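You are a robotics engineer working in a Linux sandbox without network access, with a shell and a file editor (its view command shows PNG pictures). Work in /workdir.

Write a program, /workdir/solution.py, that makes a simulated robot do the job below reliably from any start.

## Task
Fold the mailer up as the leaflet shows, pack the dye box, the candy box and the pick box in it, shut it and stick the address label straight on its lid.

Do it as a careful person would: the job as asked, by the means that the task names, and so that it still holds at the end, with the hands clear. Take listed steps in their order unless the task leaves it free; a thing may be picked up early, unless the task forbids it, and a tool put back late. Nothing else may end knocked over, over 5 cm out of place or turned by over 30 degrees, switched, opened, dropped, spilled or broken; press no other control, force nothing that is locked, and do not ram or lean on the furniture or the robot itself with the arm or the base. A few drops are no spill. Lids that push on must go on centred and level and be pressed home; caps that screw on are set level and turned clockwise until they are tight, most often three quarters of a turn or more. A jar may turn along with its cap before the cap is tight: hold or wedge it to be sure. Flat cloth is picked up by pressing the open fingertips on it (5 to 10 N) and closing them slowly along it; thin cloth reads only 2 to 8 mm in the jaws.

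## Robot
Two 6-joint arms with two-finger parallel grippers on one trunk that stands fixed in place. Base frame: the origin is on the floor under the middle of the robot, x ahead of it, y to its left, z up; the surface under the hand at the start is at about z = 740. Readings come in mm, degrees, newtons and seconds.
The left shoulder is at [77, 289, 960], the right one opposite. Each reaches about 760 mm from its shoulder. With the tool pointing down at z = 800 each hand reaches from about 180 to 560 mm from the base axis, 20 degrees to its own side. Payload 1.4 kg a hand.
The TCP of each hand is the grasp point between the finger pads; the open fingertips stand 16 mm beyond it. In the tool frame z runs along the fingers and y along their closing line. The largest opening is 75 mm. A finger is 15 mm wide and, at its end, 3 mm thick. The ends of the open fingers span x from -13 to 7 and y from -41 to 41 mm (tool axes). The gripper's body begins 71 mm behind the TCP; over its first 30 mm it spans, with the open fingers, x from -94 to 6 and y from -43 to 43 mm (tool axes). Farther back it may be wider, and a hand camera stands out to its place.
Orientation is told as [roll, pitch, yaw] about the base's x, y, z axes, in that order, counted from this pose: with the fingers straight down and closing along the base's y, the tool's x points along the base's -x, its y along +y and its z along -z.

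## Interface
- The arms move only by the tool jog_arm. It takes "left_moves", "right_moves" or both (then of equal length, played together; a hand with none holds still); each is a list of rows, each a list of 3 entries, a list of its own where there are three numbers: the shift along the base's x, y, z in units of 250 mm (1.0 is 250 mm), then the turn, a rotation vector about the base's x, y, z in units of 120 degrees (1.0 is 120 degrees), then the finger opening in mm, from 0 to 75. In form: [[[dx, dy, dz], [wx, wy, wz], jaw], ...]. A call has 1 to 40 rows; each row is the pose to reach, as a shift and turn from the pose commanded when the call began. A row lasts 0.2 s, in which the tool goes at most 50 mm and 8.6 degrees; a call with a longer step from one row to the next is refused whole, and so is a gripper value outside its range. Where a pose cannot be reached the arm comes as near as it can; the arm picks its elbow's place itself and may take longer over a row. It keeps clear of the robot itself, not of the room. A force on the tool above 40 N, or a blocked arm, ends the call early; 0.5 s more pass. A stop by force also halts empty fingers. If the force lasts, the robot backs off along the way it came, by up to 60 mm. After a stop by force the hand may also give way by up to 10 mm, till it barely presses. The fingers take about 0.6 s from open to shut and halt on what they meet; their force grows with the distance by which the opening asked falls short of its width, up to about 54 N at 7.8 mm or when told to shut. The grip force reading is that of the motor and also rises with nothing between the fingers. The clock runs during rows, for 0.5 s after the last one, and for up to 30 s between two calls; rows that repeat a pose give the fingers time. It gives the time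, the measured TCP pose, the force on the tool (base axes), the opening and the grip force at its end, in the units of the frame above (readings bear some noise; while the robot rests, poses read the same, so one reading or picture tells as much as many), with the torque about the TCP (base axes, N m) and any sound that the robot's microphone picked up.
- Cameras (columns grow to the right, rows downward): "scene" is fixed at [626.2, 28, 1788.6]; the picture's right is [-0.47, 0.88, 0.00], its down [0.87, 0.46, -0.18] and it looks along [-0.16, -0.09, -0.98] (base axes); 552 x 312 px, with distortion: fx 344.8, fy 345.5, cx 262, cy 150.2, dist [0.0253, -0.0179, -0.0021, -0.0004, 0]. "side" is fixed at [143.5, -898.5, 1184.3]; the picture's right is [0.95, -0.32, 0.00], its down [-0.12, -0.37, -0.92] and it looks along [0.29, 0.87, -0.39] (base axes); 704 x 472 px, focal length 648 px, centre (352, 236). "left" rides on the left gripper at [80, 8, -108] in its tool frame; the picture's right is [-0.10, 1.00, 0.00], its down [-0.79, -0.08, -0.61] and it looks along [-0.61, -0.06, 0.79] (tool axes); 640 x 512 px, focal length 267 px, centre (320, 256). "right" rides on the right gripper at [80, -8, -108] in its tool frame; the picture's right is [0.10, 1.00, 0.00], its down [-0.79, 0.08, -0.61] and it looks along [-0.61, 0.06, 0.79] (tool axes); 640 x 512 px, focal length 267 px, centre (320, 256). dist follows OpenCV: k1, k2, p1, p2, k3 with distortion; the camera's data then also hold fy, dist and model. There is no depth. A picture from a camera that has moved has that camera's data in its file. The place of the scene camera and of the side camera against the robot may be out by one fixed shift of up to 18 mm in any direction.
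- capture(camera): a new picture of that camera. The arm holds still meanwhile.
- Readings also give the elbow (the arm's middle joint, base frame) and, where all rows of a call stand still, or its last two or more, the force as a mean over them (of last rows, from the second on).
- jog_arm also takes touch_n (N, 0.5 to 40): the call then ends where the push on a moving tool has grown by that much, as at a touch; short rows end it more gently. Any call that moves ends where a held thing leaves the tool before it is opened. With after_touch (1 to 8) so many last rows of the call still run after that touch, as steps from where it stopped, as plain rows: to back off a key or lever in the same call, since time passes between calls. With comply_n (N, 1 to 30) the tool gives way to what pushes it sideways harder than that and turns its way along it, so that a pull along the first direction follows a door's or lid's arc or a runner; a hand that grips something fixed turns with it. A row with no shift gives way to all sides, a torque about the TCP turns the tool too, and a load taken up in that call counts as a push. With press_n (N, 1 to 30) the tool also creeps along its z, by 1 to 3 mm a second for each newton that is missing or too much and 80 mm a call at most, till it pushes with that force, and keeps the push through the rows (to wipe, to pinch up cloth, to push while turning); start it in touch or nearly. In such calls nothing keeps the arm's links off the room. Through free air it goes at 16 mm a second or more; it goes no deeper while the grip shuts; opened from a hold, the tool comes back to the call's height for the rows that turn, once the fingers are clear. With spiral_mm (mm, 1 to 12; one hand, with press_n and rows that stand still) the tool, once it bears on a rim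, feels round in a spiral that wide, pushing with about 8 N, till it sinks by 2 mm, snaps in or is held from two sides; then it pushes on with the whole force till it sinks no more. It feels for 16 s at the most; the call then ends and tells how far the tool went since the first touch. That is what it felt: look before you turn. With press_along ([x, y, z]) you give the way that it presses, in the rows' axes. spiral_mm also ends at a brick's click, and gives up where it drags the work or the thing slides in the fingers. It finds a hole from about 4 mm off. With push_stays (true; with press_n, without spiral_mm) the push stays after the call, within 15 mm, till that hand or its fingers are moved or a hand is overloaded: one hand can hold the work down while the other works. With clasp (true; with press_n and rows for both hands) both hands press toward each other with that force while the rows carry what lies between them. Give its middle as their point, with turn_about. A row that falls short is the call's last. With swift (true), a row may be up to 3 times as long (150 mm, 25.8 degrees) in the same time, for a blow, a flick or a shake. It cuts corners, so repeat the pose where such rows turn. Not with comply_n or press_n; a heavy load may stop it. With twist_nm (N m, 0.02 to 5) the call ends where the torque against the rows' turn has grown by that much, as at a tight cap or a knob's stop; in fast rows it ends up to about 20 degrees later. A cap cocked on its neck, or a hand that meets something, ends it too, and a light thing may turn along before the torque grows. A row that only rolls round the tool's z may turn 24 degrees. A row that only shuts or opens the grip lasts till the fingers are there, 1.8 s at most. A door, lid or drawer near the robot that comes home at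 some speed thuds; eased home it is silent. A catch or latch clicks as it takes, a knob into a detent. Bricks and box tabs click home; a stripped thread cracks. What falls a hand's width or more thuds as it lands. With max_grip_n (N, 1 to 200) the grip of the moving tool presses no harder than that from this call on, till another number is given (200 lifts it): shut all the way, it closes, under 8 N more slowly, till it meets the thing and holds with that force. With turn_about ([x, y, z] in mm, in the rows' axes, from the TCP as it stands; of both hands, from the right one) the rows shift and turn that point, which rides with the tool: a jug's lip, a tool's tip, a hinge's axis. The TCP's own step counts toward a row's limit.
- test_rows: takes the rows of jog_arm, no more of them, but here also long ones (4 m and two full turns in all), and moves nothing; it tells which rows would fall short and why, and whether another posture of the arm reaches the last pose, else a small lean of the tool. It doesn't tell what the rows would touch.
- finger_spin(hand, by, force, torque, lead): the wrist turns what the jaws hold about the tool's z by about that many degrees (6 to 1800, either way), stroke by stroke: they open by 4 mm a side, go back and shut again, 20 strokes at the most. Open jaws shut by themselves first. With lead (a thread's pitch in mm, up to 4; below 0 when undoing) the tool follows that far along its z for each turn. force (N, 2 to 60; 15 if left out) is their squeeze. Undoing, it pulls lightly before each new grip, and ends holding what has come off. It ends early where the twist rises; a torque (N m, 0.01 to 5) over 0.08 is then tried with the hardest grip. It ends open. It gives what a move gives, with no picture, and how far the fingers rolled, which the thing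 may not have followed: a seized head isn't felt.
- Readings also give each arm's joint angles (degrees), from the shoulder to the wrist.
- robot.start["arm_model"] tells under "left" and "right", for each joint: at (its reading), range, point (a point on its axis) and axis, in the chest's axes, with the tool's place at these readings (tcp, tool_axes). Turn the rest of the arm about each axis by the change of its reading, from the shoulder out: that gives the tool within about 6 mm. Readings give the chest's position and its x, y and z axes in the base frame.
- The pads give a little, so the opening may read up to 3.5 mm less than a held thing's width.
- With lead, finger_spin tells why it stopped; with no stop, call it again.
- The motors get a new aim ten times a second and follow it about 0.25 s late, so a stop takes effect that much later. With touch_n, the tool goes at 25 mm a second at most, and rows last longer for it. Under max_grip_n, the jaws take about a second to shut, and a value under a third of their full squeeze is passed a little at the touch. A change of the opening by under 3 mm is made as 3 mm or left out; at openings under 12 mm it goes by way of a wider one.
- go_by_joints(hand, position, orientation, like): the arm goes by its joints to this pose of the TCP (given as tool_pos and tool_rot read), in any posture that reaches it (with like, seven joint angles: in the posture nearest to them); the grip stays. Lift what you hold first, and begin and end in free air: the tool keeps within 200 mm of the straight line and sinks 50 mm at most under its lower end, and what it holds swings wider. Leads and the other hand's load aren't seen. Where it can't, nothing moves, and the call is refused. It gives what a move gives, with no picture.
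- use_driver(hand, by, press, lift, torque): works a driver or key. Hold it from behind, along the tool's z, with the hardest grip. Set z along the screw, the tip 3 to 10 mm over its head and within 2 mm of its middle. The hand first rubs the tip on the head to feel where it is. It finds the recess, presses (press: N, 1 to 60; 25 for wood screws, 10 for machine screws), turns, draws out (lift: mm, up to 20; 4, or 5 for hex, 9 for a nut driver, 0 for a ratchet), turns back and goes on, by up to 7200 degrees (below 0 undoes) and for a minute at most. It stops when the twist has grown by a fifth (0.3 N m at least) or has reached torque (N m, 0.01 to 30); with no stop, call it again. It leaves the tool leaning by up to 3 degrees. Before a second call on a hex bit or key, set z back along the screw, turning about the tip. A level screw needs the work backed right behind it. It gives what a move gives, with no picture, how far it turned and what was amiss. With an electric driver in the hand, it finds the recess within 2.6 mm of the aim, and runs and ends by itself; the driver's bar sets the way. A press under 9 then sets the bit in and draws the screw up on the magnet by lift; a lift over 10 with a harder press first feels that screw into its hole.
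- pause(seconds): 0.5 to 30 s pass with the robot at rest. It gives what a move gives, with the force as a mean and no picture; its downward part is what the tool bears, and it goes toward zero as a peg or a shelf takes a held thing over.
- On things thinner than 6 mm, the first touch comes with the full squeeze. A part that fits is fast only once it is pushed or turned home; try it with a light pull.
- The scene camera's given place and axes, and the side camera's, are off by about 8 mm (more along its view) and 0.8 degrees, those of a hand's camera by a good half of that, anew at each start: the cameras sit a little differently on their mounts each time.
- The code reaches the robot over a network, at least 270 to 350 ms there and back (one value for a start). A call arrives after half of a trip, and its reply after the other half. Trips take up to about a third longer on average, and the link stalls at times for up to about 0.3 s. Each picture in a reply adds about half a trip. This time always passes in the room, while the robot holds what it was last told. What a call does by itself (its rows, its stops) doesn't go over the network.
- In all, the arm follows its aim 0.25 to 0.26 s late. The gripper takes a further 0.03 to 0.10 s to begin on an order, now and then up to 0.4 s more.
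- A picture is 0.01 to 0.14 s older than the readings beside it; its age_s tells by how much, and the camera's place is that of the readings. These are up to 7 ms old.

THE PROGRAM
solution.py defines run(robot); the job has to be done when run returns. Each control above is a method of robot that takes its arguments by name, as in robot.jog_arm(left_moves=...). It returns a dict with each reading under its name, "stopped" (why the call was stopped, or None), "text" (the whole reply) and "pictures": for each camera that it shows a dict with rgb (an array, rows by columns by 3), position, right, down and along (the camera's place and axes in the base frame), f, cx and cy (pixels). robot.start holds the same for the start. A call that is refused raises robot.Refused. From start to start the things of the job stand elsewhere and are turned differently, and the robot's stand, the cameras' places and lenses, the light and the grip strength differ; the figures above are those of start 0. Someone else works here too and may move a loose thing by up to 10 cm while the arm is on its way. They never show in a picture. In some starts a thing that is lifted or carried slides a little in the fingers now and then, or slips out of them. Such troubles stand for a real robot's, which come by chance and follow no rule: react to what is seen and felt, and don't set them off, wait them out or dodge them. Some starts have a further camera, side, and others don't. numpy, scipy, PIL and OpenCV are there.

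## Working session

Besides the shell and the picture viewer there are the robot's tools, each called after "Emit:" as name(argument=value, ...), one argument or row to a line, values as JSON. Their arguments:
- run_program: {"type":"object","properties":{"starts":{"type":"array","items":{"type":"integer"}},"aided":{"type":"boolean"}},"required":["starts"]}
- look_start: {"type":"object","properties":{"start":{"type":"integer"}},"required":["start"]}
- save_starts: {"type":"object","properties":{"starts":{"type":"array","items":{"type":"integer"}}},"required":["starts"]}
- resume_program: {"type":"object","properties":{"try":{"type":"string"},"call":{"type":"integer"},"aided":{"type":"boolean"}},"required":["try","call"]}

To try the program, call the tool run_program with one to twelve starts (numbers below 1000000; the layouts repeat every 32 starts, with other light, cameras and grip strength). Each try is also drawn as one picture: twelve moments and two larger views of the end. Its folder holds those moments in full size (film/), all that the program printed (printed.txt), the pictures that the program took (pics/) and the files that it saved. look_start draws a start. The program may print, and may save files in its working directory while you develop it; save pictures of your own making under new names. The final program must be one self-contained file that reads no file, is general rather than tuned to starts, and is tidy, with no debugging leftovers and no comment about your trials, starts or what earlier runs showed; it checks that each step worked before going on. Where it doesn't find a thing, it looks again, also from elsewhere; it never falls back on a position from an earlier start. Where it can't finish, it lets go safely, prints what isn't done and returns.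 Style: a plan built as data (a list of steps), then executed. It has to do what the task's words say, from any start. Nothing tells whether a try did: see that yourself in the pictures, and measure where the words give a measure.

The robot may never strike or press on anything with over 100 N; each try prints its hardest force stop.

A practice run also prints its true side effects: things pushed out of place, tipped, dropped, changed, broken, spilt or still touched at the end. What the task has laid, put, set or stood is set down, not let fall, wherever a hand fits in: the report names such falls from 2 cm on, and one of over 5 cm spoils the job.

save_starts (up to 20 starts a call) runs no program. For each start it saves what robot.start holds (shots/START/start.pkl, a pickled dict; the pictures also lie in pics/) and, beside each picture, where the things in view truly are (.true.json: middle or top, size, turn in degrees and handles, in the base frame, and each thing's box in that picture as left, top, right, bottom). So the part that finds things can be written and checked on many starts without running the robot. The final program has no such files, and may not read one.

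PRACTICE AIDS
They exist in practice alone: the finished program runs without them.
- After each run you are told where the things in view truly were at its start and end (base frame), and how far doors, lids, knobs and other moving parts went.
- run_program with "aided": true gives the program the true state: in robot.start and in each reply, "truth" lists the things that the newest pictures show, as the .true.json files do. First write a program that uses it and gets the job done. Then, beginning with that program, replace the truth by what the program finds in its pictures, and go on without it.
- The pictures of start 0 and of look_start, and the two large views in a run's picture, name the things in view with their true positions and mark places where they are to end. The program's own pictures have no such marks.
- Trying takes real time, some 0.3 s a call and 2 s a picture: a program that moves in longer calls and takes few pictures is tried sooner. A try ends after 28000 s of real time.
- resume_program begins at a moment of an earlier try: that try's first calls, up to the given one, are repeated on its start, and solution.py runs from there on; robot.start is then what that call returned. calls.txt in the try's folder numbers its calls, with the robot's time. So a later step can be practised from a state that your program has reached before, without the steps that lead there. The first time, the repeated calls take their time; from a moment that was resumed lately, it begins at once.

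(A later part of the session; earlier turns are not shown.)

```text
truly, parts that move: mailer left outer wall turns from 90 (shut) to 0 (open) degrees: -0 at the start, -0 to -0 on the way, 0 at the end; mailer right outer wall turns from 90 (shut) to 0 (open) degrees: -0 at the start, -0 to -0 on the way, 0 at the end; mailer right wall top turns from 90 (shut) to 0 (open) degrees: 0 at the start, 0 to 0 on the way, -0 at the end; mailer left wall top turns from 90 (shut) to 0 (open) degrees: 0 at the start, 0 to 0 on the way, 0 at the end; mailer right inner wall turns from 90 (shut) to 0 (open) degrees: 0 at the start, 0 to 0 on the way, -0 at the end; mailer right front ear turns from 90 (shut) to 0 (open) degrees: -0 at the start, -0 to -0 on the way, -0 at the end; mailer left back ear turns from 90 (shut) to 0 (open) degrees: 0 at the start, 0 to 0 on the way, 0 at the end; mailer left inner wall turns from 90 (shut) to 0 (open) degrees: 0 at the start, 0 to 0 on the way, -0 at the end
0 survey n51 t84 M 337,-13,-75 d-2,2,-0 
1 take_label n61 t114 M 337,-13,-75 d-2,2,-0 
variant 2 frame 385 -0 leeway 39.43424333279074
  over [ 5. -3. 72.] y7 t44 z[38, 106] F [ 0. -1.  2.]
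  down [ 5. -6. 27.] y7 t43 z[3, 51] F [-0. -1.  3.]
  held [ 6.  3. 15.] y2 t11 z[3, 27] F [0. 0. 3.]
  back1 [ 5.  3. 11.] y2 t6 z[3, 19] F [-2.  2. -3.]
  back2 [5. 3. 9.] y2 t6 z[3, 15] F [-1.  2. -3.]
  back3 [5. 3. 6.] y2 t6 z[3, 10] F [-2.  2. -4.]
  back4 [5. 3. 6.] y2 t6 z[3, 9] F [-1.  1. -3.]
  up [5. 3. 6.] y2 t5 z[3, 9] F [-3.  2. -2.]
  end [5. 3. 3.] y2 t0 z[3, 4] F [-0.  3.  2.]
2 test n98 t176 M 337,-13,-75 d-3,2,-0 
end M 337,-13,-75 d-3,2,-0  real 303

start 78: the program ran to its end; ended at 144 s after 82 calls; force stops 0; side effects: none; picture: runs/137_start78/film.png
truly, at the start (base frame, mm): mailer middle [476.0, -186.0, 741.0], turned 14.0 degrees; dye box middle [282.0, 76.0, 748.0], turned -79.0 degrees; mailer inside top [475.0, -182.0, 743.0], turned 14.0 degrees; candy box middle [692.0, 82.0, 748.0], turned 125.0 degrees; pick box middle [341.0, -442.0, 748.0], turned 95.0 degrees; address label middle [537.0, -398.0, 815.0], turned -88.0 degrees; mailer left lid wing middle [318.0, -32.0, 741.0], turned to 0.0 degrees (shut 90.0, open 0.0); mailer left back ear middle [331.0, -125.0, 741.0], turned to 0.0 degrees (shut 90.0, open 0.0); mailer tuck flap middle [412.0, 82.0, 741.0], turned to -0.0 degrees (shut 90.0, open 0.0); mailer lid middle [432.0, -4.0, 741.0], turned to -0.0 degrees (shut 90.0, open 0.0); mailer back wall middle [454.0, -94.0, 741.0], turned to -0.0 degrees (shut 90.0, open 0.0); mailer left outer wall middle [341.0, -218.0, 741.0], turned to -0.0 degrees (shut 90.0, open 0.0); mailer left wall top middle [304.0, -227.0, 741.0], turned to -0.0 degrees (shut 90.0, open 0.0); mailer left inner wall middle [267.0, -236.0, 741.0], turned to -0.0 degrees (shut 90.0, open 0.0); mailer right lid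 wing middle [547.0, 23.0, 741.0], turned to 0.0 degrees (shut 90.0, open 0.0); fresh egg middle [318.0, 306.0, 772.0], turned -90.0 degrees
truly, at the end (base frame, mm): mailer middle [477.0, -186.0, 742.0], turned 13.0 degrees; dye box middle [282.0, 76.0, 748.0], turned -79.0 degrees; mailer inside top [477.0, -182.0, 743.0], turned 13.0 degrees; candy box middle [692.0, 82.0, 748.0], turned 125.0 degrees; pick box middle [341.0, -442.0, 748.0], turned 95.0 degrees; address label middle [467.0, -143.0, 743.0], turned -90.0 degrees; fresh egg middle [318.0, 306.0, 772.0], turned -90.0 degrees; fresh egg middle [318.0, 368.0, 772.0], turned -90.0 degrees; fresh egg middle [390.0, 306.0, 772.0], turned -90.0 degrees; fresh egg middle [390.0, 368.0, 772.0], turned -90.0 degrees; fresh egg middle [318.0, 430.0, 772.0], turned -90.0 degrees; pulp tray middle [354.0, 368.0, 749.0], turned -90.0 degrees; fresh egg middle [390.0, 430.0, 772.0], turned -90.0 degrees; mailer left front ear middle [375.0, -305.0, 742.0], turned to -0.0 degrees (shut 90.0, open 0.0); mailer left wall top middle [305.0, -226.0, 742.0], turned to -0.0 degrees (shut 90.0, open 0.0); mailer left inner wall middle [268.0, -235.0, 742.0], turned to -0.0 degrees (shut 90.0, open 0.0)
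truly, parts that move: mailer left lid wing turns from 90 (shut) to 0 (open) degrees: 0 at the start, 0 to 0 on the way, 0 at the end; mailer left back ear turns from 90 (shut) to 0 (open) degrees: 0 at the start, 0 to 0 on the way, 0 at the end; mailer tuck flap turns from 90 (shut) to 0 (open) degrees: -0 at the start, -0 to -0 on the way, -0 at the end; mailer lid turns from 90 (shut) to 0 (open) degrees: -0 at the start, -0 to -0 on the way, 0 at the end; mailer back wall turns from 90 (shut) to 0 (open) degrees: -0 at the start, -0 to -0 on the way, -0 at the end; mailer left outer wall turns from 90 (shut) to 0 (open) degrees: -0 at the start, -0 to -0 on the way, 0 at the end; mailer left wall top turns from 90 (shut) to 0 (open) degrees: -0 at the start, -0 to -0 on the way, -0 at the end; mailer left inner wall turns from 90 (shut) to 0 (open) degrees: -0 at the start, -0 to -0 on the way, -0 at the end
0 survey n43 t71 M 477,-181,14 d1,5,-0 
1 take_label n53 t100 M 477,-181,14 d1,5,-0 
variant 0 frame 465 -133 leeway 31.263922578474563
  over [ 9. -6. 40.] y5 t39 z[7, 73] F [-0.  1.  2.]
  down [ 9.  2. 12.] y0 t0 z[3, 21] F [-0. -0.  4.]
  held [10.  2. 12.] y0 t0 z[3, 21] F [0. 1. 3.]
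  back1 [10.  2. 11.] y0 t0 z[3, 18] F [-0.  2. -4.]
  back2 [10.  2.  3.] y0 t0 z[3, 4] F [ 1.  2. -4.]
  back3 [10.  2.  3.] y0 t0 z[3, 4] F [ 0.  1. -4.]
  back4 [10.  2.  3.] y0 t0 z[3, 4] F [ 0.  2. -4.]
  up [10.  2.  3.] y0 t0 z[3, 4] F [ 1.  2. -2.]
  end [10.  2.  3.] y0 t0 z[3, 4] F [ 0. -2. -2.]
2 test n80 t143 M 477,-181,14 d-0,5,1 
end M 477,-181,14 d-0,5,1  real 236

start 74: the program ran to its end; ended at 179 s after 96 calls; force stops 0; side effects: none; picture: runs/137_start74/film.png
truly, at the start (base frame, mm): mailer middle [358.0, -62.0, 741.0], turned -99.0 degrees; dye box middle [394.0, 256.0, 748.0], turned -81.0 degrees; mailer inside top [362.0, -63.0, 743.0], turned -99.0 degrees; candy box middle [494.0, 225.0, 748.0], turned 2.0 degrees; pick box middle [413.0, -400.0, 748.0], turned 53.0 degrees; address label middle [598.0, -321.0, 815.0], turned -117.0 degrees; mailer left front ear middle [287.0, 78.0, 741.0], turned to -0.0 degrees (shut 90.0, open 0.0); mailer left wall top middle [387.0, 112.0, 741.0], turned to 0.0 degrees (shut 90.0, open 0.0); mailer left outer wall middle [381.0, 74.0, 741.0], turned to -0.0 degrees (shut 90.0, open 0.0); mailer left inner wall middle [393.0, 149.0, 741.0], turned to 0.0 degrees (shut 90.0, open 0.0); mailer right wall top middle [329.0, -237.0, 741.0], turned to 0.0 degrees (shut 90.0, open 0.0); mailer right outer wall middle [335.0, -199.0, 741.0], turned to -0.0 degrees (shut 90.0, open 0.0); mailer right inner wall middle [323.0, -274.0, 741.0], turned to 0.0 degrees (shut 90.0, open 0.0); mailer right front ear middle [246.0, -172.0, 741.0], turned to -0.0 degrees (shut 90.0, open 0.0); mailer right back ear middle [429.0, -202.0, 741.0], turned to 0.0 degrees (shut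 90.0, open 0.0); mailer front wall middle [266.0, -47.0, 741.0], turned to 0.0 degrees (shut 90.0, open 0.0)
truly, at the end (base frame, mm): mailer middle [360.0, -63.0, 741.0], turned -99.0 degrees; dye box middle [394.0, 256.0, 748.0], turned -81.0 degrees; mailer inside top [364.0, -64.0, 743.0], turned -99.0 degrees; candy box middle [494.0, 225.0, 748.0], turned 2.0 degrees; pick box middle [413.0, -400.0, 748.0], turned 53.0 degrees; address label middle [408.0, -69.0, 743.0], turned -85.0 degrees; fresh egg middle [318.0, 356.0, 772.0], turned -90.0 degrees; fresh egg middle [390.0, 356.0, 772.0], turned -90.0 degrees; fresh egg middle [318.0, 418.0, 772.0], turned -90.0 degrees; fresh egg middle [390.0, 418.0, 772.0], turned -90.0 degrees; pulp tray middle [354.0, 418.0, 749.0], turned -90.0 degrees; mailer right inner wall middle [326.0, -275.0, 742.0], turned to -0.0 degrees (shut 90.0, open 0.0); fresh egg middle [318.0, 480.0, 772.0], turned -90.0 degrees; fresh egg middle [390.0, 480.0, 772.0], turned -90.0 degrees; mailer right wall top middle [332.0, -238.0, 742.0], turned to -0.0 degrees (shut 90.0, open 0.0); mailer right outer wall middle [338.0, -200.0, 742.0], turned to 0.0 degrees (shut 90.0, open 0.0)
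truly, parts that move: mailer left front ear turns from 90 (shut) to 0 (open) degrees: -0 at the start, -0 to -0 on the way, -0 at the end; mailer left wall top turns from 90 (shut) to 0 (open) degrees: 0 at the start, 0 to 0 on the way, 0 at the end; mailer left outer wall turns from 90 (shut) to 0 (open) degrees: -0 at the start, -0 to -0 on the way, 0 at the end; mailer left inner wall turns from 90 (shut) to 0 (open) degrees: 0 at the start, 0 to 0 on the way, 0 at the end; mailer right wall top turns from 90 (shut) to 0 (open) degrees: 0 at the start, 0 to 0 on the way, -0 at the end; mailer right outer wall turns from 90 (shut) to 0 (open) degrees: -0 at the start, -0 to -0 on the way, 0 at the end; mailer right inner wall turns from 90 (shut) to 0 (open) degrees: 0 at the start, 0 to 0 on the way, -0 at the end; mailer right front ear turns from 90 (shut) to 0 (open) degrees: -0 at the start, -0 to -0 on the way, -0 at the end
0 survey n49 t85 M 351,-63,-100 d-7,-1,-1 
1 take_label n59 t115 M 351,-63,-100 d-7,-1,-1 
variant 2 frame 401 -72 leeway 32.980253035085894
  over [-2. -1. 71.] y8 t48 z[34, 108] F [ 0. -0.  2.]
  down [-1. -5. 29.] y8 t47 z[3, 55] F [ 0. -1.  4.]
  held [-3.  7. 15.] y5 t10 z[3, 26] F [0. 1. 2.]
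  back1 [-3.  7.  9.] y5 t5 z[3, 16] F [ 0.  1. -4.]
  back2 [-3.  7.  9.] y5 t5 z[3, 15] F [-1.  1. -1.]
  back3 [-3.  7.  6.] y5 t5 z[3, 8] F [-1.  2. -3.]
  back4 [-3.  7.  5.] y5 t5 z[3, 8] F [-1.  2. -4.]
  up [-3.  7.  5.] y5 t5 z[3, 8] F [-2.  1. -1.]
  end [-3.  7.  3.] y5 t0 z[3, 4] F [-1. -3. -1.]
2 test n94 t177 M 351,-63,-100 d-9,-0,-1 
end M 351,-63,-100 d-9,-0,-1  real 299

start 94: the program ran to its end; ended at 156 s after 85 calls; force stops 0; side effects: none; picture: runs/137_start94/film.png
truly, at the start (base frame, mm): mailer middle [432.0, 31.0, 741.0], turned -89.0 degrees; dye box middle [293.0, 299.0, 748.0], turned -114.0 degrees; mailer inside top [436.0, 31.0, 743.0], turned -89.0 degrees; candy box middle [564.0, 330.0, 748.0], turned 77.0 degrees; pick box middle [403.0, -301.0, 748.0], turned -86.0 degrees; address label middle [575.0, -278.0, 815.0], turned -76.0 degrees; mailer left front ear middle [337.0, 155.0, 741.0], turned to -0.0 degrees (shut 90.0, open 0.0); mailer front wall middle [339.0, 28.0, 741.0], turned to 0.0 degrees (shut 90.0, open 0.0); mailer left outer wall middle [429.0, 169.0, 741.0], turned to -0.0 degrees (shut 90.0, open 0.0); mailer right front ear middle [343.0, -98.0, 741.0], turned to -0.0 degrees (shut 90.0, open 0.0); mailer left wall top middle [428.0, 208.0, 741.0], turned to 0.0 degrees (shut 90.0, open 0.0); mailer left inner wall middle [427.0, 245.0, 741.0], turned to 0.0 degrees (shut 90.0, open 0.0); mailer right wall top middle [436.0, -146.0, 741.0], turned to 0.0 degrees (shut 90.0, open 0.0); mailer right outer wall middle [436.0, -108.0, 741.0], turned to -0.0 degrees (shut 90.0, open 0.0); mailer right inner wall middle [437.0, -184.0, 741.0], turned to 0.0 degrees (shut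 90.0, open 0.0); mailer left back ear middle [522.0, 159.0, 741.0], turned to 0.0 degrees (shut 90.0, open 0.0)
truly, at the end (base frame, mm): mailer middle [432.0, 31.0, 741.0], turned -89.0 degrees; dye box middle [293.0, 299.0, 748.0], turned -114.0 degrees; mailer inside top [436.0, 31.0, 743.0], turned -89.0 degrees; candy box middle [564.0, 330.0, 748.0], turned 77.0 degrees; pick box middle [403.0, -301.0, 748.0], turned -86.0 degrees; address label middle [480.0, 28.0, 743.0], turned -87.0 degrees; fresh egg middle [318.0, 456.0, 772.0], turned -90.0 degrees; fresh egg middle [390.0, 456.0, 772.0], turned -90.0 degrees; mailer left inner wall middle [427.0, 245.0, 742.0], turned to -0.0 degrees (shut 90.0, open 0.0); fresh egg middle [318.0, 518.0, 772.0], turned -90.0 degrees; fresh egg middle [390.0, 518.0, 772.0], turned -90.0 degrees; mailer left wall top middle [428.0, 208.0, 742.0], turned to -0.0 degrees (shut 90.0, open 0.0); pulp tray middle [354.0, 518.0, 749.0], turned -90.0 degrees; mailer left front ear middle [337.0, 155.0, 741.0], turned to -0.0 degrees (shut 90.0, open 0.0); mailer left outer wall middle [429.0, 169.0, 742.0], turned to 0.0 degrees (shut 90.0, open 0.0); mailer right inner wall middle [437.0, -184.0, 742.0], turned to -0.0 degrees (shut 90.0, open 0.0)
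truly, parts that move: mailer left front ear turns from 90 (shut) to 0 (open) degrees: -0 at the start, -0 to -0 on the way, -0 at the end; mailer front wall turns from 90 (shut) to 0 (open) degrees: 0 at the start, 0 to 0 on the way, 0 at the end; mailer left outer wall turns from 90 (shut) to 0 (open) degrees: -0 at the start, -0 to -0 on the way, 0 at the end; mailer right front ear turns from 90 (shut) to 0 (open) degrees: -0 at the start, -0 to -0 on the way, 0 at the end; mailer left wall top turns from 90 (shut) to 0 (open) degrees: 0 at the start, 0 to 0 on the way, -0 at the end; mailer left inner wall turns from 90 (shut) to 0 (open) degrees: 0 at the start, 0 to 0 on the way, -0 at the end; mailer right wall top turns from 90 (shut) to 0 (open) degrees: 0 at the start, 0 to 0 on the way, -0 at the end; mailer right outer wall turns from 90 (shut) to 0 (open) degrees: -0 at the start, -0 to -0 on the way, 0 at the end
0 survey n45 t77 M 427,33,-88 d-5,2,1 
1 take_label n55 t107 M 427,33,-88 d-5,2,1 
variant 1 frame 477 35 leeway 44.98992747901656
  over [ 6. -5. 77.] y6 t53 z[38, 115] F [-0. -0.  2.]
  down [  8. -10.  30.] y6 t52 z[3, 58] F [ 4. -2.  4.]
  held [ 7.  3. 15.] y3 t11 z[3, 27] F [ 0. -1.  2.]
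  back1 [ 6.  3. 12.] y3 t3 z[3, 21] F [-2.  2. -3.]
  back2 [ 6.  3. 11.] y3 t2 z[3, 18] F [-2.  2. -4.]
  back3 [7. 3. 5.] y3 t2 z[3, 8] F [-2.  1. -3.]
  back4 [7. 3. 5.] y3 t2 z[3, 8] F [-3.  2. -3.]
  up [7. 3. 5.] y3 t2 z[3, 7] F [-3.  2. -2.]
  end [7. 3. 3.] y3 t0 z[3, 4] F [-1. -4. -1.]
2 test n83 t154 M 427,33,-88 d-5,2,1 
end M 427,33,-88 d-5,2,1  real 260

start 72: the program ran to its end; ended at 158 s after 93 calls; force stops 0; side effects: none; picture: runs/137_start72/film.png
truly, at the start (base frame, mm): mailer middle [321.0, -42.0, 741.0], turned -112.0 degrees; dye box middle [275.0, 214.0, 748.0], turned 9.0 degrees; mailer inside top [325.0, -43.0, 743.0], turned -112.0 degrees; candy box middle [523.0, 136.0, 748.0], turned 75.0 degrees; pick box middle [423.0, -359.0, 748.0], turned 168.0 degrees; address label middle [535.0, -357.0, 815.0], turned -112.0 degrees; mailer left outer wall middle [372.0, 87.0, 741.0], turned to -0.0 degrees (shut 90.0, open 0.0); mailer left front ear middle [281.0, 110.0, 741.0], turned to -0.0 degrees (shut 90.0, open 0.0); mailer left wall top middle [386.0, 123.0, 741.0], turned to 0.0 degrees (shut 90.0, open 0.0); mailer left inner wall middle [400.0, 158.0, 741.0], turned to 0.0 degrees (shut 90.0, open 0.0); mailer front wall middle [234.0, -7.0, 741.0], turned to 0.0 degrees (shut 90.0, open 0.0); mailer left back ear middle [454.0, 42.0, 741.0], turned to 0.0 degrees (shut 90.0, open 0.0); mailer back wall middle [409.0, -76.0, 741.0], turned to -0.0 degrees (shut 90.0, open 0.0); fresh egg middle [340.0, 306.0, 772.0], turned -90.0 degrees; fresh egg middle [268.0, 306.0, 772.0], turned -90.0 degrees; mailer left lid wing middle [538.0, 0.0, 741.0], turned to 0.0 degrees (shut 90.0, open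 0.0)
truly, at the end (base frame, mm): mailer middle [322.0, -43.0, 742.0], turned -112.0 degrees; dye box middle [275.0, 214.0, 748.0], turned 9.0 degrees; mailer inside top [326.0, -44.0, 743.0], turned -112.0 degrees; candy box middle [523.0, 136.0, 748.0], turned 75.0 degrees; pick box middle [423.0, -359.0, 748.0], turned 168.0 degrees; address label middle [369.0, -67.0, 743.0], turned -89.0 degrees; fresh egg middle [340.0, 306.0, 772.0], turned -90.0 degrees; fresh egg middle [340.0, 368.0, 772.0], turned -90.0 degrees; fresh egg middle [268.0, 306.0, 772.0], turned -90.0 degrees; fresh egg middle [268.0, 368.0, 772.0], turned -90.0 degrees; fresh egg middle [340.0, 430.0, 772.0], turned -90.0 degrees; pulp tray middle [304.0, 368.0, 749.0], turned -90.0 degrees; fresh egg middle [268.0, 430.0, 772.0], turned -90.0 degrees; water beaker middle [382.0, 488.0, 773.0], turned -90.0 degrees; cooker lid middle [487.0, 378.0, 778.0], turned -88.0 degrees; mailer right inner wall middle [243.0, -242.0, 742.0], turned to -0.0 degrees (shut 90.0, open 0.0)
truly, parts that move: mailer left outer wall turns from 90 (shut) to 0 (open) degrees: -0 at the start, -0 to -0 on the way, 0 at the end; mailer left front ear turns from 90 (shut) to 0 (open) degrees: -0 at the start, -0 to -0 on the way, -0 at the end; mailer left wall top turns from 90 (shut) to 0 (open) degrees: 0 at the start, 0 to 0 on the way, -0 at the end; mailer left inner wall turns from 90 (shut) to 0 (open) degrees: 0 at the start, 0 to 0 on the way, 0 at the end; mailer front wall turns from 90 (shut) to 0 (open) degrees: 0 at the start, 0 to 0 on the way, -0 at the end; mailer left back ear turns from 90 (shut) to 0 (open) degrees: 0 at the start, 0 to 0 on the way, 0 at the end; mailer back wall turns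 from 90 (shut) to 0 (open) degrees: -0 at the start, -0 to -0 on the way, 0 at the end; mailer left lid wing turns from 90 (shut) to 0 (open) degrees: 0 at the start, 0 to 0 on the way, 0 at the end
0 survey n51 t83 M 329,-39,-111 d8,3,1 
1 take_label n61 t113 M 329,-39,-111 d8,3,1 
variant 0 frame 375 -58 leeway 33.77055314470405
  over [  6. -10.  43.] y3 t41 z[11, 76] F [-0.  0.  2.]
  down [ 7. -5. 21.] y1 t17 z[3, 39] F [ 1. -1.  2.]
  held [ 7. -6. 20.] y2 t29 z[3, 38] F [-0. -2.  2.]
  back1 [ 7. -6. 18.] y1 t28 z[3, 34] F [1. 0. 3.]
  back2 [ 7. -6. 18.] y1 t28 z[3, 34] F [ 1. -1.  2.]
  back3 [ 7. -6. 18.] y1 t28 z[3, 34] F [-0. -0.  2.]
  back4 [ 7. -6. 18.] y1 t27 z[3, 34] F [-0. -0.  2.]
  up [ 9. -6.  3.] y1 t0 z[3, 4] F [-1.  1. -2.]
  end [ 9. -6.  3.] y1 t0 z[3, 4] F [-0.  4.  1.]
2 test n91 t156 M 329,-39,-111 d7,4,1 
end M 329,-39,-111 d7,4,1  real 254

start 73: the program ran to its end; ended at 143 s after 78 calls; force stops 0; side effects: none; picture: runs/137_start73/film.png
truly, at the start (base frame, mm): mailer middle [363.0, -172.0, 741.0], turned -86.0 degrees; dye box middle [545.0, 92.0, 748.0], turned -158.0 degrees; mailer inside top [367.0, -172.0, 743.0], turned -86.0 degrees; candy box middle [645.0, 35.0, 748.0], turned -104.0 degrees; pick box middle [450.0, -480.0, 748.0], turned 39.0 degrees; address label middle [625.0, -428.0, 815.0], turned -97.0 degrees; fresh egg middle [318.0, 381.0, 772.0], turned -90.0 degrees; fresh egg middle [318.0, 319.0, 772.0], turned -90.0 degrees; fresh egg middle [390.0, 381.0, 772.0], turned -90.0 degrees; rack handle middle [307.0, 456.0, 762.0], turned -90.0 degrees; fresh egg middle [390.0, 319.0, 772.0], turned -90.0 degrees; fresh egg middle [318.0, 257.0, 772.0], turned -90.0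 degrees; pulp tray middle [354.0, 319.0, 749.0], turned -90.0 degrees; water beaker middle [432.0, 438.0, 773.0], turned -90.0 degrees; fresh egg middle [390.0, 257.0, 772.0], turned -90.0 degrees; mailer right outer wall middle [372.0, -310.0, 741.0], turned to -0.0 degrees (shut 90.0, open 0.0)
truly, at the end (base frame, mm): mailer middle [315.0, -350.0, 749.0], turned -75.0 degrees; dye box middle [545.0, 92.0, 748.0], turned -158.0 degrees; mailer inside top [319.0, -349.0, 751.0], turned -75.0 degrees; candy box middle [645.0, 35.0, 748.0], turned -104.0 degrees; pick box middle [451.0, -480.0, 748.0], turned 39.0 degrees; address label middle [367.0, -335.0, 752.0], turned -77.0 degrees; fresh egg middle [318.0, 319.0, 772.0], turned -90.0 degrees; fresh egg middle [318.0, 381.0, 772.0], turned -90.0 degrees; fresh egg middle [390.0, 319.0, 772.0], turned -90.0 degrees; fresh egg middle [390.0, 381.0, 772.0], turned -90.0 degrees; fresh egg middle [318.0, 257.0, 772.0], turned -90.0 degrees; fresh egg middle [390.0, 257.0, 772.0], turned -90.0 degrees; pulp tray middle [354.0, 319.0, 749.0], turned -90.0 degrees; mailer back wall middle [407.0, -327.0, 750.0], turned to -0.3 degrees (shut 90.0, open 0.0); rack handle middle [307.0, 456.0, 762.0], turned -90.0 degrees; water beaker middle [432.0, 438.0, 773.0], turned -90.0 degrees
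truly, parts that move: mailer right outer wall turns from 90 (shut) to 0 (open) degrees: -0 at the start, -0.5 to 0.4 on the way, -0.4 at the end; mailer right front ear turns from 90 (shut) to 0 (open) degrees: -0 at the start, -0 to 0.4 on the way, 0.4 at the end; mailer right wall top turns from 90 (shut) to 0 (open) degrees: 0 at the start, 0 to 0 on the way, -0 at the end; mailer right back ear turns from 90 (shut) to 0 (open) degrees: 0 at the start, 0 to 0.4 on the way, 0.4 at the end; mailer left outer wall turns from 90 (shut) to 0 (open) degrees: -0 at the start, -0.1 to 0.1 on the way, -0.1 at the end; mailer left wall top turns from 90 (shut) to 0 (open) degrees: 0 at the start, 0 to 0 on the way, 0 at the end; mailer left inner wall turns from 90 (shut) to 0 (open) degrees: 0 at the start, 0 to 0 on the way, 0 at the end; mailer left back ear turns from 90 (shut) to 0 (open) degrees: 0 at the start, 0 to 0 on the way, 0 at the end
0 survey n45 t72 M 351,-172,-87 d-12,-0,-1 
1 take_label n55 t102 M 351,-172,-87 d-12,-0,-1 
variant 1 frame 401 -169 leeway 14.975879227189807
  over [-0.  8. 39.] y7 t47 z[3, 75] F [ 1. -1.  2.]
  down [-0. 19. 12.] y2 t1 z[3, 21] F [-0. -0. -1.]
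Could not test: the left hand does not get to where it is sent
   n 65 ['test:30', '__enter__:141', 'held_down:1632']
FAILED 2 n 76 RuntimeError('step') []
end M 351,-172,-87 d36,178,-12  real 237

start 75: the program ran to its end; ended at 152 s after 85 calls; force stops 0; side effects: none; picture: runs/137_start75/film.png
truly, at the start (base frame, mm): mailer middle [370.0, -152.0, 741.0], turned -73.0 degrees; dye box middle [285.0, 148.0, 748.0], turned -68.0 degrees; mailer inside top [374.0, -151.0, 743.0], turned -73.0 degrees; candy box middle [459.0, 101.0, 748.0], turned -118.0 degrees; pick box middle [292.0, -436.0, 748.0], turned 4.0 degrees; address label middle [571.0, -407.0, 815.0], turned -78.0 degrees; mailer left wall top middle [318.0, 17.0, 741.0], turned to 0.0 degrees (shut 90.0, open 0.0); mailer left inner wall middle [307.0, 53.0, 741.0], turned to 0.0 degrees (shut 90.0, open 0.0); mailer left outer wall middle [329.0, -20.0, 741.0], turned to -0.0 degrees (shut 90.0, open 0.0); mailer left front ear middle [244.0, -59.0, 741.0], turned to -0.0 degrees (shut 90.0, open 0.0); mailer left back ear middle [421.0, -4.0, 741.0], turned to 0.0 degrees (shut 90.0, open 0.0); mailer right front ear middle [319.0, -300.0, 741.0], turned to -0.0 degrees (shut 90.0, open 0.0); mailer front wall middle [281.0, -180.0, 741.0], turned to 0.0 degrees (shut 90.0, open 0.0); mailer right outer wall middle [411.0, -284.0, 741.0], turned to -0.0 degrees (shut 90.0, open 0.0); mailer right wall top middle [423.0, -321.0, 741.0], turned to 0.0 degrees (shut 90.0, open 0.0); fresh egg middle [268.0, 256.0, 772.0], turned -90.0 degrees
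truly, at the end (base frame, mm): mailer middle [372.0, -151.0, 742.0], turned -73.0 degrees; dye box middle [285.0, 148.0, 748.0], turned -68.0 degrees; mailer inside top [376.0, -150.0, 743.0], turned -73.0 degrees; candy box middle [459.0, 101.0, 748.0], turned -118.0 degrees; pick box middle [292.0, -436.0, 748.0], turned 4.0 degrees; address label middle [420.0, -140.0, 744.0], turned -91.0 degrees; fresh egg middle [340.0, 318.0, 772.0], turned -90.0 degrees; fresh egg middle [340.0, 380.0, 772.0], turned -90.0 degrees; fresh egg middle [268.0, 318.0, 772.0], turned -90.0 degrees; fresh egg middle [268.0, 380.0, 772.0], turned -90.0 degrees; fresh egg middle [340.0, 256.0, 772.0], turned -90.0 degrees; pulp tray middle [304.0, 318.0, 749.0], turned -90.0 degrees; fresh egg middle [268.0, 256.0, 772.0], turned -90.0 degrees; water beaker middle [382.0, 438.0, 773.0], turned -90.0 degrees; mailer right front ear middle [320.0, -298.0, 741.0], turned to -0.0 degrees (shut 90.0, open 0.0); rack handle middle [257.0, 455.0, 762.0], turned -90.0 degrees
truly, parts that move: mailer left wall top turns from 90 (shut) to 0 (open) degrees: 0 at the start, 0 to 0 on the way, -0 at the end; mailer left inner wall turns from 90 (shut) to 0 (open) degrees: 0 at the start, 0 to 0 on the way, 0 at the end; mailer left outer wall turns from 90 (shut) to 0 (open) degrees: -0 at the start, -0 to -0 on the way, 0 at the end; mailer left front ear turns from 90 (shut) to 0 (open) degrees: -0 at the start, -0 to -0 on the way, -0 at the end; mailer left back ear turns from 90 (shut) to 0 (open) degrees: 0 at the start, 0 to 0 on the way, 0 at the end; mailer right front ear turns from 90 (shut) to 0 (open) degrees: -0 at the start, -0 to -0 on the way, -0 at the end; mailer front wall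 turns from 90 (shut) to 0 (open) degrees: 0 at the start, 0 to 0 on the way, 0 at the end; mailer right outer wall turns from 90 (shut) to 0 (open) degrees: -0 at the start, -0 to -0 on the way, 0 at the end
0 survey n45 t74 M 371,-152,-73 d1,0,0 
1 take_label n55 t104 M 371,-152,-73 d1,0,0 
variant 0 frame 418 -137 leeway 22.836172266935932
  over [ 3. -5. 41.] y4 t39 z[8, 75] F [-0.  0.  2.]
  down [ 3.  2. 12.] y-1 t0 z[3, 21] F [-1.  0.  4.]
  held [ 3.  2. 12.] y-1 t0 z[3, 21] F [ 1. -1.  4.]
  back1 [ 3.  2. 10.] y-1 t0 z[3, 17] F [-0.  1. -3.]
  back2 [3. 2. 9.] y-1 t0 z[3, 16] F [ 1.  1. -4.]
  back3 [3. 2. 4.] y-1 t0 z[3, 4] F [ 1.  0. -3.]
  back4 [3. 2. 4.] y-1 t0 z[3, 4] F [ 1.  0. -4.]
  up [3. 2. 4.] y-1 t0 z[3, 4] F [-1.  2. -3.]
  end [3. 2. 4.] y-1 t0 z[3, 4] F [ 0. -2. -2.]
2 test n83 t151 M 371,-152,-73 d-1,-1,0 
end M 371,-152,-73 d-1,-1,0  real 225

start 82: the program ran to its end; ended at 159 s after 93 calls; force stops 0; side effects: none; picture: runs/137_start82/film.png
truly, at the start (base frame, mm): mailer middle [354.0, -52.0, 741.0], turned -74.0 degrees; dye box middle [370.0, 246.0, 748.0], turned -12.0 degrees; mailer inside top [357.0, -51.0, 743.0], turned -74.0 degrees; candy box middle [491.0, 242.0, 748.0], turned -127.0 degrees; pick box middle [468.0, -352.0, 748.0], turned 160.0 degrees; address label middle [573.0, -320.0, 815.0], turned -86.0 degrees; mailer left outer wall middle [315.0, 81.0, 741.0], turned to -0.0 degrees (shut 90.0, open 0.0); mailer left wall top middle [305.0, 118.0, 741.0], turned to 0.0 degrees (shut 90.0, open 0.0); mailer right outer wall middle [392.0, -186.0, 741.0], turned to -0.0 degrees (shut 90.0, open 0.0); mailer right front ear middle [299.0, -199.0, 741.0], turned to -0.0 degrees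 (shut 90.0, open 0.0); mailer left inner wall middle [294.0, 154.0, 741.0], turned to 0.0 degrees (shut 90.0, open 0.0); mailer right wall top middle [402.0, -222.0, 741.0], turned to 0.0 degrees (shut 90.0, open 0.0); mailer left back ear middle [408.0, 95.0, 741.0], turned to 0.0 degrees (shut 90.0, open 0.0); mailer right inner wall middle [413.0, -259.0, 741.0], turned to 0.0 degrees (shut 90.0, open 0.0); mailer left front ear middle [230.0, 43.0, 741.0], turned to -0.0 degrees (shut 90.0, open 0.0); mailer right back ear middle [477.0, -148.0, 741.0], turned to 0.0 degrees (shut 90.0, open 0.0)
truly, at the end (base frame, mm): mailer middle [362.0, -52.0, 741.0], turned -74.0 degrees; dye box middle [370.0, 246.0, 748.0], turned -12.0 degrees; mailer inside top [366.0, -51.0, 743.0], turned -74.0 degrees; candy box middle [491.0, 242.0, 748.0], turned -127.0 degrees; pick box middle [468.0, -352.0, 748.0], turned 160.0 degrees; address label middle [404.0, -44.0, 744.0], turned -90.0 degrees; fresh egg middle [318.0, 406.0, 772.0], turned -90.0 degrees; fresh egg middle [390.0, 406.0, 772.0], turned -90.0 degrees; fresh egg middle [318.0, 468.0, 772.0], turned -90.0 degrees; fresh egg middle [390.0, 468.0, 772.0], turned -90.0 degrees; pulp tray middle [354.0, 468.0, 749.0], turned -90.0 degrees; mailer right inner wall middle [422.0, -258.0, 742.0], turned to -0.0 degrees (shut 90.0, open 0.0); mailer right wall top middle [412.0, -222.0, 742.0], turned to -0.0 degrees (shut 90.0, open 0.0); mailer right front ear middle [309.0, -199.0, 742.0], turned to 0.0 degrees (shut 90.0, open 0.0); fresh egg middle [318.0, 530.0, 772.0], turned -90.0 degrees; fresh egg middle [390.0, 530.0, 772.0], turned -90.0 degrees
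truly, parts that move: mailer left outer wall turns from 90 (shut) to 0 (open) degrees: -0 at the start, -0 to -0 on the way, 0 at the end; mailer left wall top turns from 90 (shut) to 0 (open) degrees: 0 at the start, 0 to 0 on the way, 0 at the end; mailer right outer wall turns from 90 (shut) to 0 (open) degrees: -0 at the start, -0 to -0 on the way, 0 at the end; mailer right front ear turns from 90 (shut) to 0 (open) degrees: -0 at the start, -0 to -0 on the way, 0 at the end; mailer left inner wall turns from 90 (shut) to 0 (open) degrees: 0 at the start, 0 to 0 on the way, 0 at the end; mailer right wall top turns from 90 (shut) to 0 (open) degrees: 0 at the start, 0 to 0 on the way, -0 at the end; mailer left back ear turns from 90 (shut) to 0 (open) degrees: 0 at the start, 0 to 0 on the way, 0 at the end; mailer right inner wall turns from 90 (shut) to 0 (open) degrees: 0 at the start, 0 to 0 on the way, -0 at the end
0 survey n51 t80 M 352,-56,-74 d-2,-4,-0 
1 take_label n61 t110 M 352,-56,-74 d-2,-4,-0 
variant 1 frame 400 -43 leeway 39.479311033978064
  over [ 0. -4. 43.] y0 t50 z[7, 80] F [-0. -0.  4.]
  down [ 1.  4. 12.] y1 t0 z[3, 22] F [ 1. -2.  1.]
  held [ 1.  4. 12.] y1 t0 z[3, 22] F [ 0. -0.  1.]
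  back1 [ 1.  4. 10.] y0 t0 z[3, 17] F [-2.  1. -3.]
  back2 [1. 4. 4.] y0 t0 z[3, 6] F [-0.  1. -4.]
  back3 [1. 4. 4.] y0 t0 z[3, 6] F [-2.  2. -4.]
  back4 [1. 4. 4.] y0 t0 z[3, 6] F [-0.  1. -4.]
  up [1. 4. 4.] y0 t0 z[3, 5] F [-1.  1. -2.]
  end [1. 4. 4.] y0 t0 z[3, 5] F [1. 4. 1.]
2 test n91 t158 M 352,-56,-74 d-10,-4,-0 
end M 352,-56,-74 d-10,-4,-0  real 258

start 86: the program ran to its end; ended at 160 s after 90 calls; force stops 0; side effects: none; picture: runs/137_start86/film.png
truly, at the start (base frame, mm): mailer middle [423.0, -106.0, 741.0], turned -106.0 degrees; dye box middle [630.0, 135.0, 748.0], turned 164.0 degrees; mailer inside top [427.0, -107.0, 743.0], turned -106.0 degrees; candy box middle [529.0, 224.0, 748.0], turned 15.0 degrees; pick box middle [443.0, -392.0, 748.0], turned -120.0 degrees; address label middle [698.0, -410.0, 815.0], turned -89.0 degrees; fresh egg middle [368.0, 430.0, 772.0], turned -90.0 degrees; fresh egg middle [368.0, 368.0, 772.0], turned -90.0 degrees; rack handle middle [357.0, 505.0, 762.0], turned -90.0 degrees; fresh egg middle [368.0, 306.0, 772.0], turned -90.0 degrees; fresh egg middle [440.0, 430.0, 772.0], turned -90.0 degrees; pulp tray middle [404.0, 368.0, 749.0], turned -90.0 degrees; fresh egg middle [440.0, 368.0, 772.0], turned -90.0 degrees; fresh egg middle [440.0, 306.0, 772.0], turned -90.0 degrees; water beaker middle [482.0, 488.0, 773.0], turned -90.0 degrees; mailer right front ear middle [300.0, -202.0, 741.0], turned to -0.0 degrees (shut 90.0, open 0.0)
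truly, at the end (base frame, mm): mailer middle [425.0, -105.0, 741.0], turned -106.0 degrees; dye box middle [630.0, 135.0, 748.0], turned 164.0 degrees; mailer inside top [429.0, -106.0, 743.0], turned -106.0 degrees; candy box middle [529.0, 224.0, 748.0], turned 15.0 degrees; pick box middle [443.0, -392.0, 748.0], turned -120.0 degrees; address label middle [471.0, -119.0, 744.0], turned -89.0 degrees; fresh egg middle [368.0, 368.0, 772.0], turned -90.0 degrees; fresh egg middle [368.0, 306.0, 772.0], turned -90.0 degrees; fresh egg middle [368.0, 430.0, 772.0], turned -90.0 degrees; mailer right inner wall middle [366.0, -311.0, 742.0], turned to -0.0 degrees (shut 90.0, open 0.0); fresh egg middle [440.0, 368.0, 772.0], turned -90.0 degrees; fresh egg middle [440.0, 306.0, 772.0], turned -90.0 degrees; pulp tray middle [404.0, 368.0, 749.0], turned -90.0 degrees; mailer right wall top middle [377.0, -275.0, 742.0], turned to -0.0 degrees (shut 90.0, open 0.0); mailer right outer wall middle [387.0, -238.0, 742.0], turned to 0.0 degrees (shut 90.0, open 0.0); rack handle middle [357.0, 505.0, 762.0], turned -90.0 degrees
truly, parts that move: mailer right front ear turns from 90 (shut) to 0 (open) degrees: -0 at the start, -0 to -0 on the way, -0 at the end; mailer right wall top turns from 90 (shut) to 0 (open) degrees: 0 at the start, 0 to 0 on the way, -0 at the end; mailer right outer wall turns from 90 (shut) to 0 (open) degrees: -0 at the start, -0 to -0 on the way, 0 at the end; mailer right inner wall turns from 90 (shut) to 0 (open) degrees: 0 at the start, 0 to 0 on the way, -0 at the end; mailer right back ear turns from 90 (shut) to 0 (open) degrees: 0 at the start, 0 to 0 on the way, 0 at the end; mailer left outer wall turns from 90 (shut) to 0 (open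) degrees: -0 at the start, -0 to -0 on the way, 0 at the end; mailer left front ear turns from 90 (shut) to 0 (open) degrees: -0 at the start, -0 to -0 on the way, -0 at the end; mailer front wall turns from 90 (shut) to 0 (open) degrees: 0 at the start, 0 to 0 on the way, 0 at the end
0 survey n45 t72 M 432,-107,-106 d9,-1,0 
1 take_label n55 t102 M 432,-107,-106 d9,-1,0 
variant 2 frame 480 -121 leeway 35.833747311479954
  over [ -1. -16.  45.] y6 t39 z[12, 78] F [-0. -0.  3.]
  down [-2. -9. 12.] y1 t0 z[3, 21] F [ 1. -2.  2.]
  held [-2. -9. 12.] y1 t0 z[3, 21] F [-0. -0.  2.]
  back1 [-2. -9. 10.] y1 t0 z[3, 17] F [-1.  0. -3.]
  back2 [-2. -9.  9.] y1 t0 z[3, 16] F [-1.  2. -4.]
  back3 [-2. -9.  4.] y1 t0 z[3, 5] F [-0.  2. -4.]
  back4 [-2. -9.  4.] y1 t0 z[3, 5] F [ 0.  2. -4.]
  up [-2. -9.  4.] y1 t0 z[3, 5] F [-0.  2. -0.]
  end [-2. -9.  4.] y1 t0 z[3, 5] F [-1. -4. -1.]
2 test n88 t159 M 432,-107,-106 d7,-2,0 
end M 432,-107,-106 d7,-2,0  real 275

start 88: the program ran to its end; ended at 161 s after 87 calls; force stops 0; side effects: none; picture: runs/137_start88/film.png
truly, at the start (base frame, mm): mailer middle [379.0, -37.0, 741.0], turned -121.0 degrees; dye box middle [259.0, 203.0, 748.0], turned 169.0 degrees; mailer inside top [383.0, -39.0, 743.0], turned -121.0 degrees; candy box middle [372.0, 237.0, 748.0], turned -92.0 degrees; pick box middle [290.0, -337.0, 748.0], turned -31.0 degrees; address label middle [485.0, -357.0, 815.0], turned -103.0 degrees; mailer right back ear middle [394.0, -193.0, 741.0], turned to 0.0 degrees (shut 90.0, open 0.0); mailer front wall middle [299.0, 12.0, 741.0], turned to 0.0 degrees (shut 90.0, open 0.0); mailer right outer wall middle [308.0, -155.0, 741.0], turned to -0.0 degrees (shut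 90.0, open 0.0); mailer right wall top middle [289.0, -188.0, 741.0], turned to 0.0 degrees (shut 90.0, open 0.0); mailer right lid wing middle [479.0, -234.0, 741.0], turned to 0.0 degrees (shut 90.0, open 0.0); mailer left front ear middle [365.0, 119.0, 741.0], turned to -0.0 degrees (shut 90.0, open 0.0); mailer right inner wall middle [269.0, -221.0, 741.0], turned to 0.0 degrees (shut 90.0, open 0.0); mailer back wall middle [460.0, -85.0, 741.0], turned to -0.0 degrees (shut 90.0, open 0.0); mailer right front ear middle [235.0, -97.0, 741.0], turned to -0.0 degrees (shut 90.0, open 0.0); label feeder middle [520.0, -365.0, 777.0], turned -103.0 degrees
truly, at the end (base frame, mm): mailer middle [381.0, -37.0, 741.0], turned -121.0 degrees; dye box middle [259.0, 203.0, 748.0], turned 169.0 degrees; mailer inside top [384.0, -39.0, 743.0], turned -121.0 degrees; candy box middle [372.0, 237.0, 748.0], turned -92.0 degrees; pick box middle [290.0, -337.0, 748.0], turned -31.0 degrees; address label middle [424.0, -64.0, 743.0], turned -88.0 degrees; fresh egg middle [340.0, 356.0, 772.0], turned -90.0 degrees; fresh egg middle [268.0, 356.0, 772.0], turned -90.0 degrees; fresh egg middle [340.0, 418.0, 772.0], turned -90.0 degrees; fresh egg middle [268.0, 418.0, 772.0], turned -90.0 degrees; pulp tray middle [304.0, 418.0, 749.0], turned -90.0 degrees; fresh egg middle [340.0, 480.0, 772.0], turned -90.0 degrees; fresh egg middle [268.0, 480.0, 772.0], turned -90.0 degrees; cooker lid middle [487.0, 428.0, 778.0], turned -88.0 degrees; mailer right inner wall middle [271.0, -222.0, 742.0], turned to 0.0 degrees (shut 90.0, open 0.0); label feeder middle [520.0, -365.0, 777.0], turned -103.0 degrees
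truly, parts that move: mailer right back ear turns from 90 (shut) to 0 (open) degrees: 0 at the start, 0 to 0.4 on the way, 0.3 at the end; mailer front wall turns from 90 (shut) to 0 (open) degrees: 0 at the start, 0 to 0.1 on the way, 0.1 at the end; mailer right outer wall turns from 90 (shut) to 0 (open) degrees: -0 at the start, -0 to 0.4 on the way, 0.3 at the end; mailer right wall top turns from 90 (shut) to 0 (open) degrees: 0 at the start, 0 to 0 on the way, 0 at the end; mailer right lid wing turns from 90 (shut) to 0 (open) degrees: 0 at the start, 0 to 0.3 on the way, 0.3 at the end; mailer left front ear turns from 90 (shut) to 0 (open) degrees: -0 at the start, -0 to -0 on the way, -0 at the end; mailer right inner wall turns from 90 (shut) to 0 (open) degrees: 0 at the start, 0 to 0 on the way, 0 at the end; mailer back wall turns from 90 (shut) to 0 (open) degrees: -0 at the start, -0 to -0 on the way, 0 at the end
0 survey n47 t81 M 377,-36,-121 d-2,1,0 
1 take_label n57 t111 M 377,-36,-121 d-2,1,0 
variant 1 frame 420 -61 leeway 37.57726019059919
  over [ 2. -4. 42.] y7 t39 z[10, 75] F [ 0. -0.  3.]
  down [ 3.  4. 12.] y2 t0 z[3, 21] F [ 1. -1.  4.]
  held [ 3.  4. 12.] y2 t0 z[3, 21] F [ 1. -1.  3.]
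  back1 [ 3.  4. 10.] y2 t0 z[3, 16] F [ 2.  0. -2.]
  back2 [3. 4. 9.] y2 t0 z[3, 15] F [-1.  2. -4.]
  back3 [3. 4. 3.] y2 t0 z[3, 4] F [-1.  2. -4.]
  back4 [3. 4. 3.] y2 t0 z[3, 4] F [-1.  2. -4.]
  up [3. 4. 3.] y2 t0 z[3, 4] F [-1.  2. -2.]
  end [3. 4. 3.] y2 t0 z[3, 4] F [-0. -4. -1.]
2 test n85 t159 M 377,-36,-121 d-4,1,0 
end M 377,-36,-121 d-4,1,0  real 242
```

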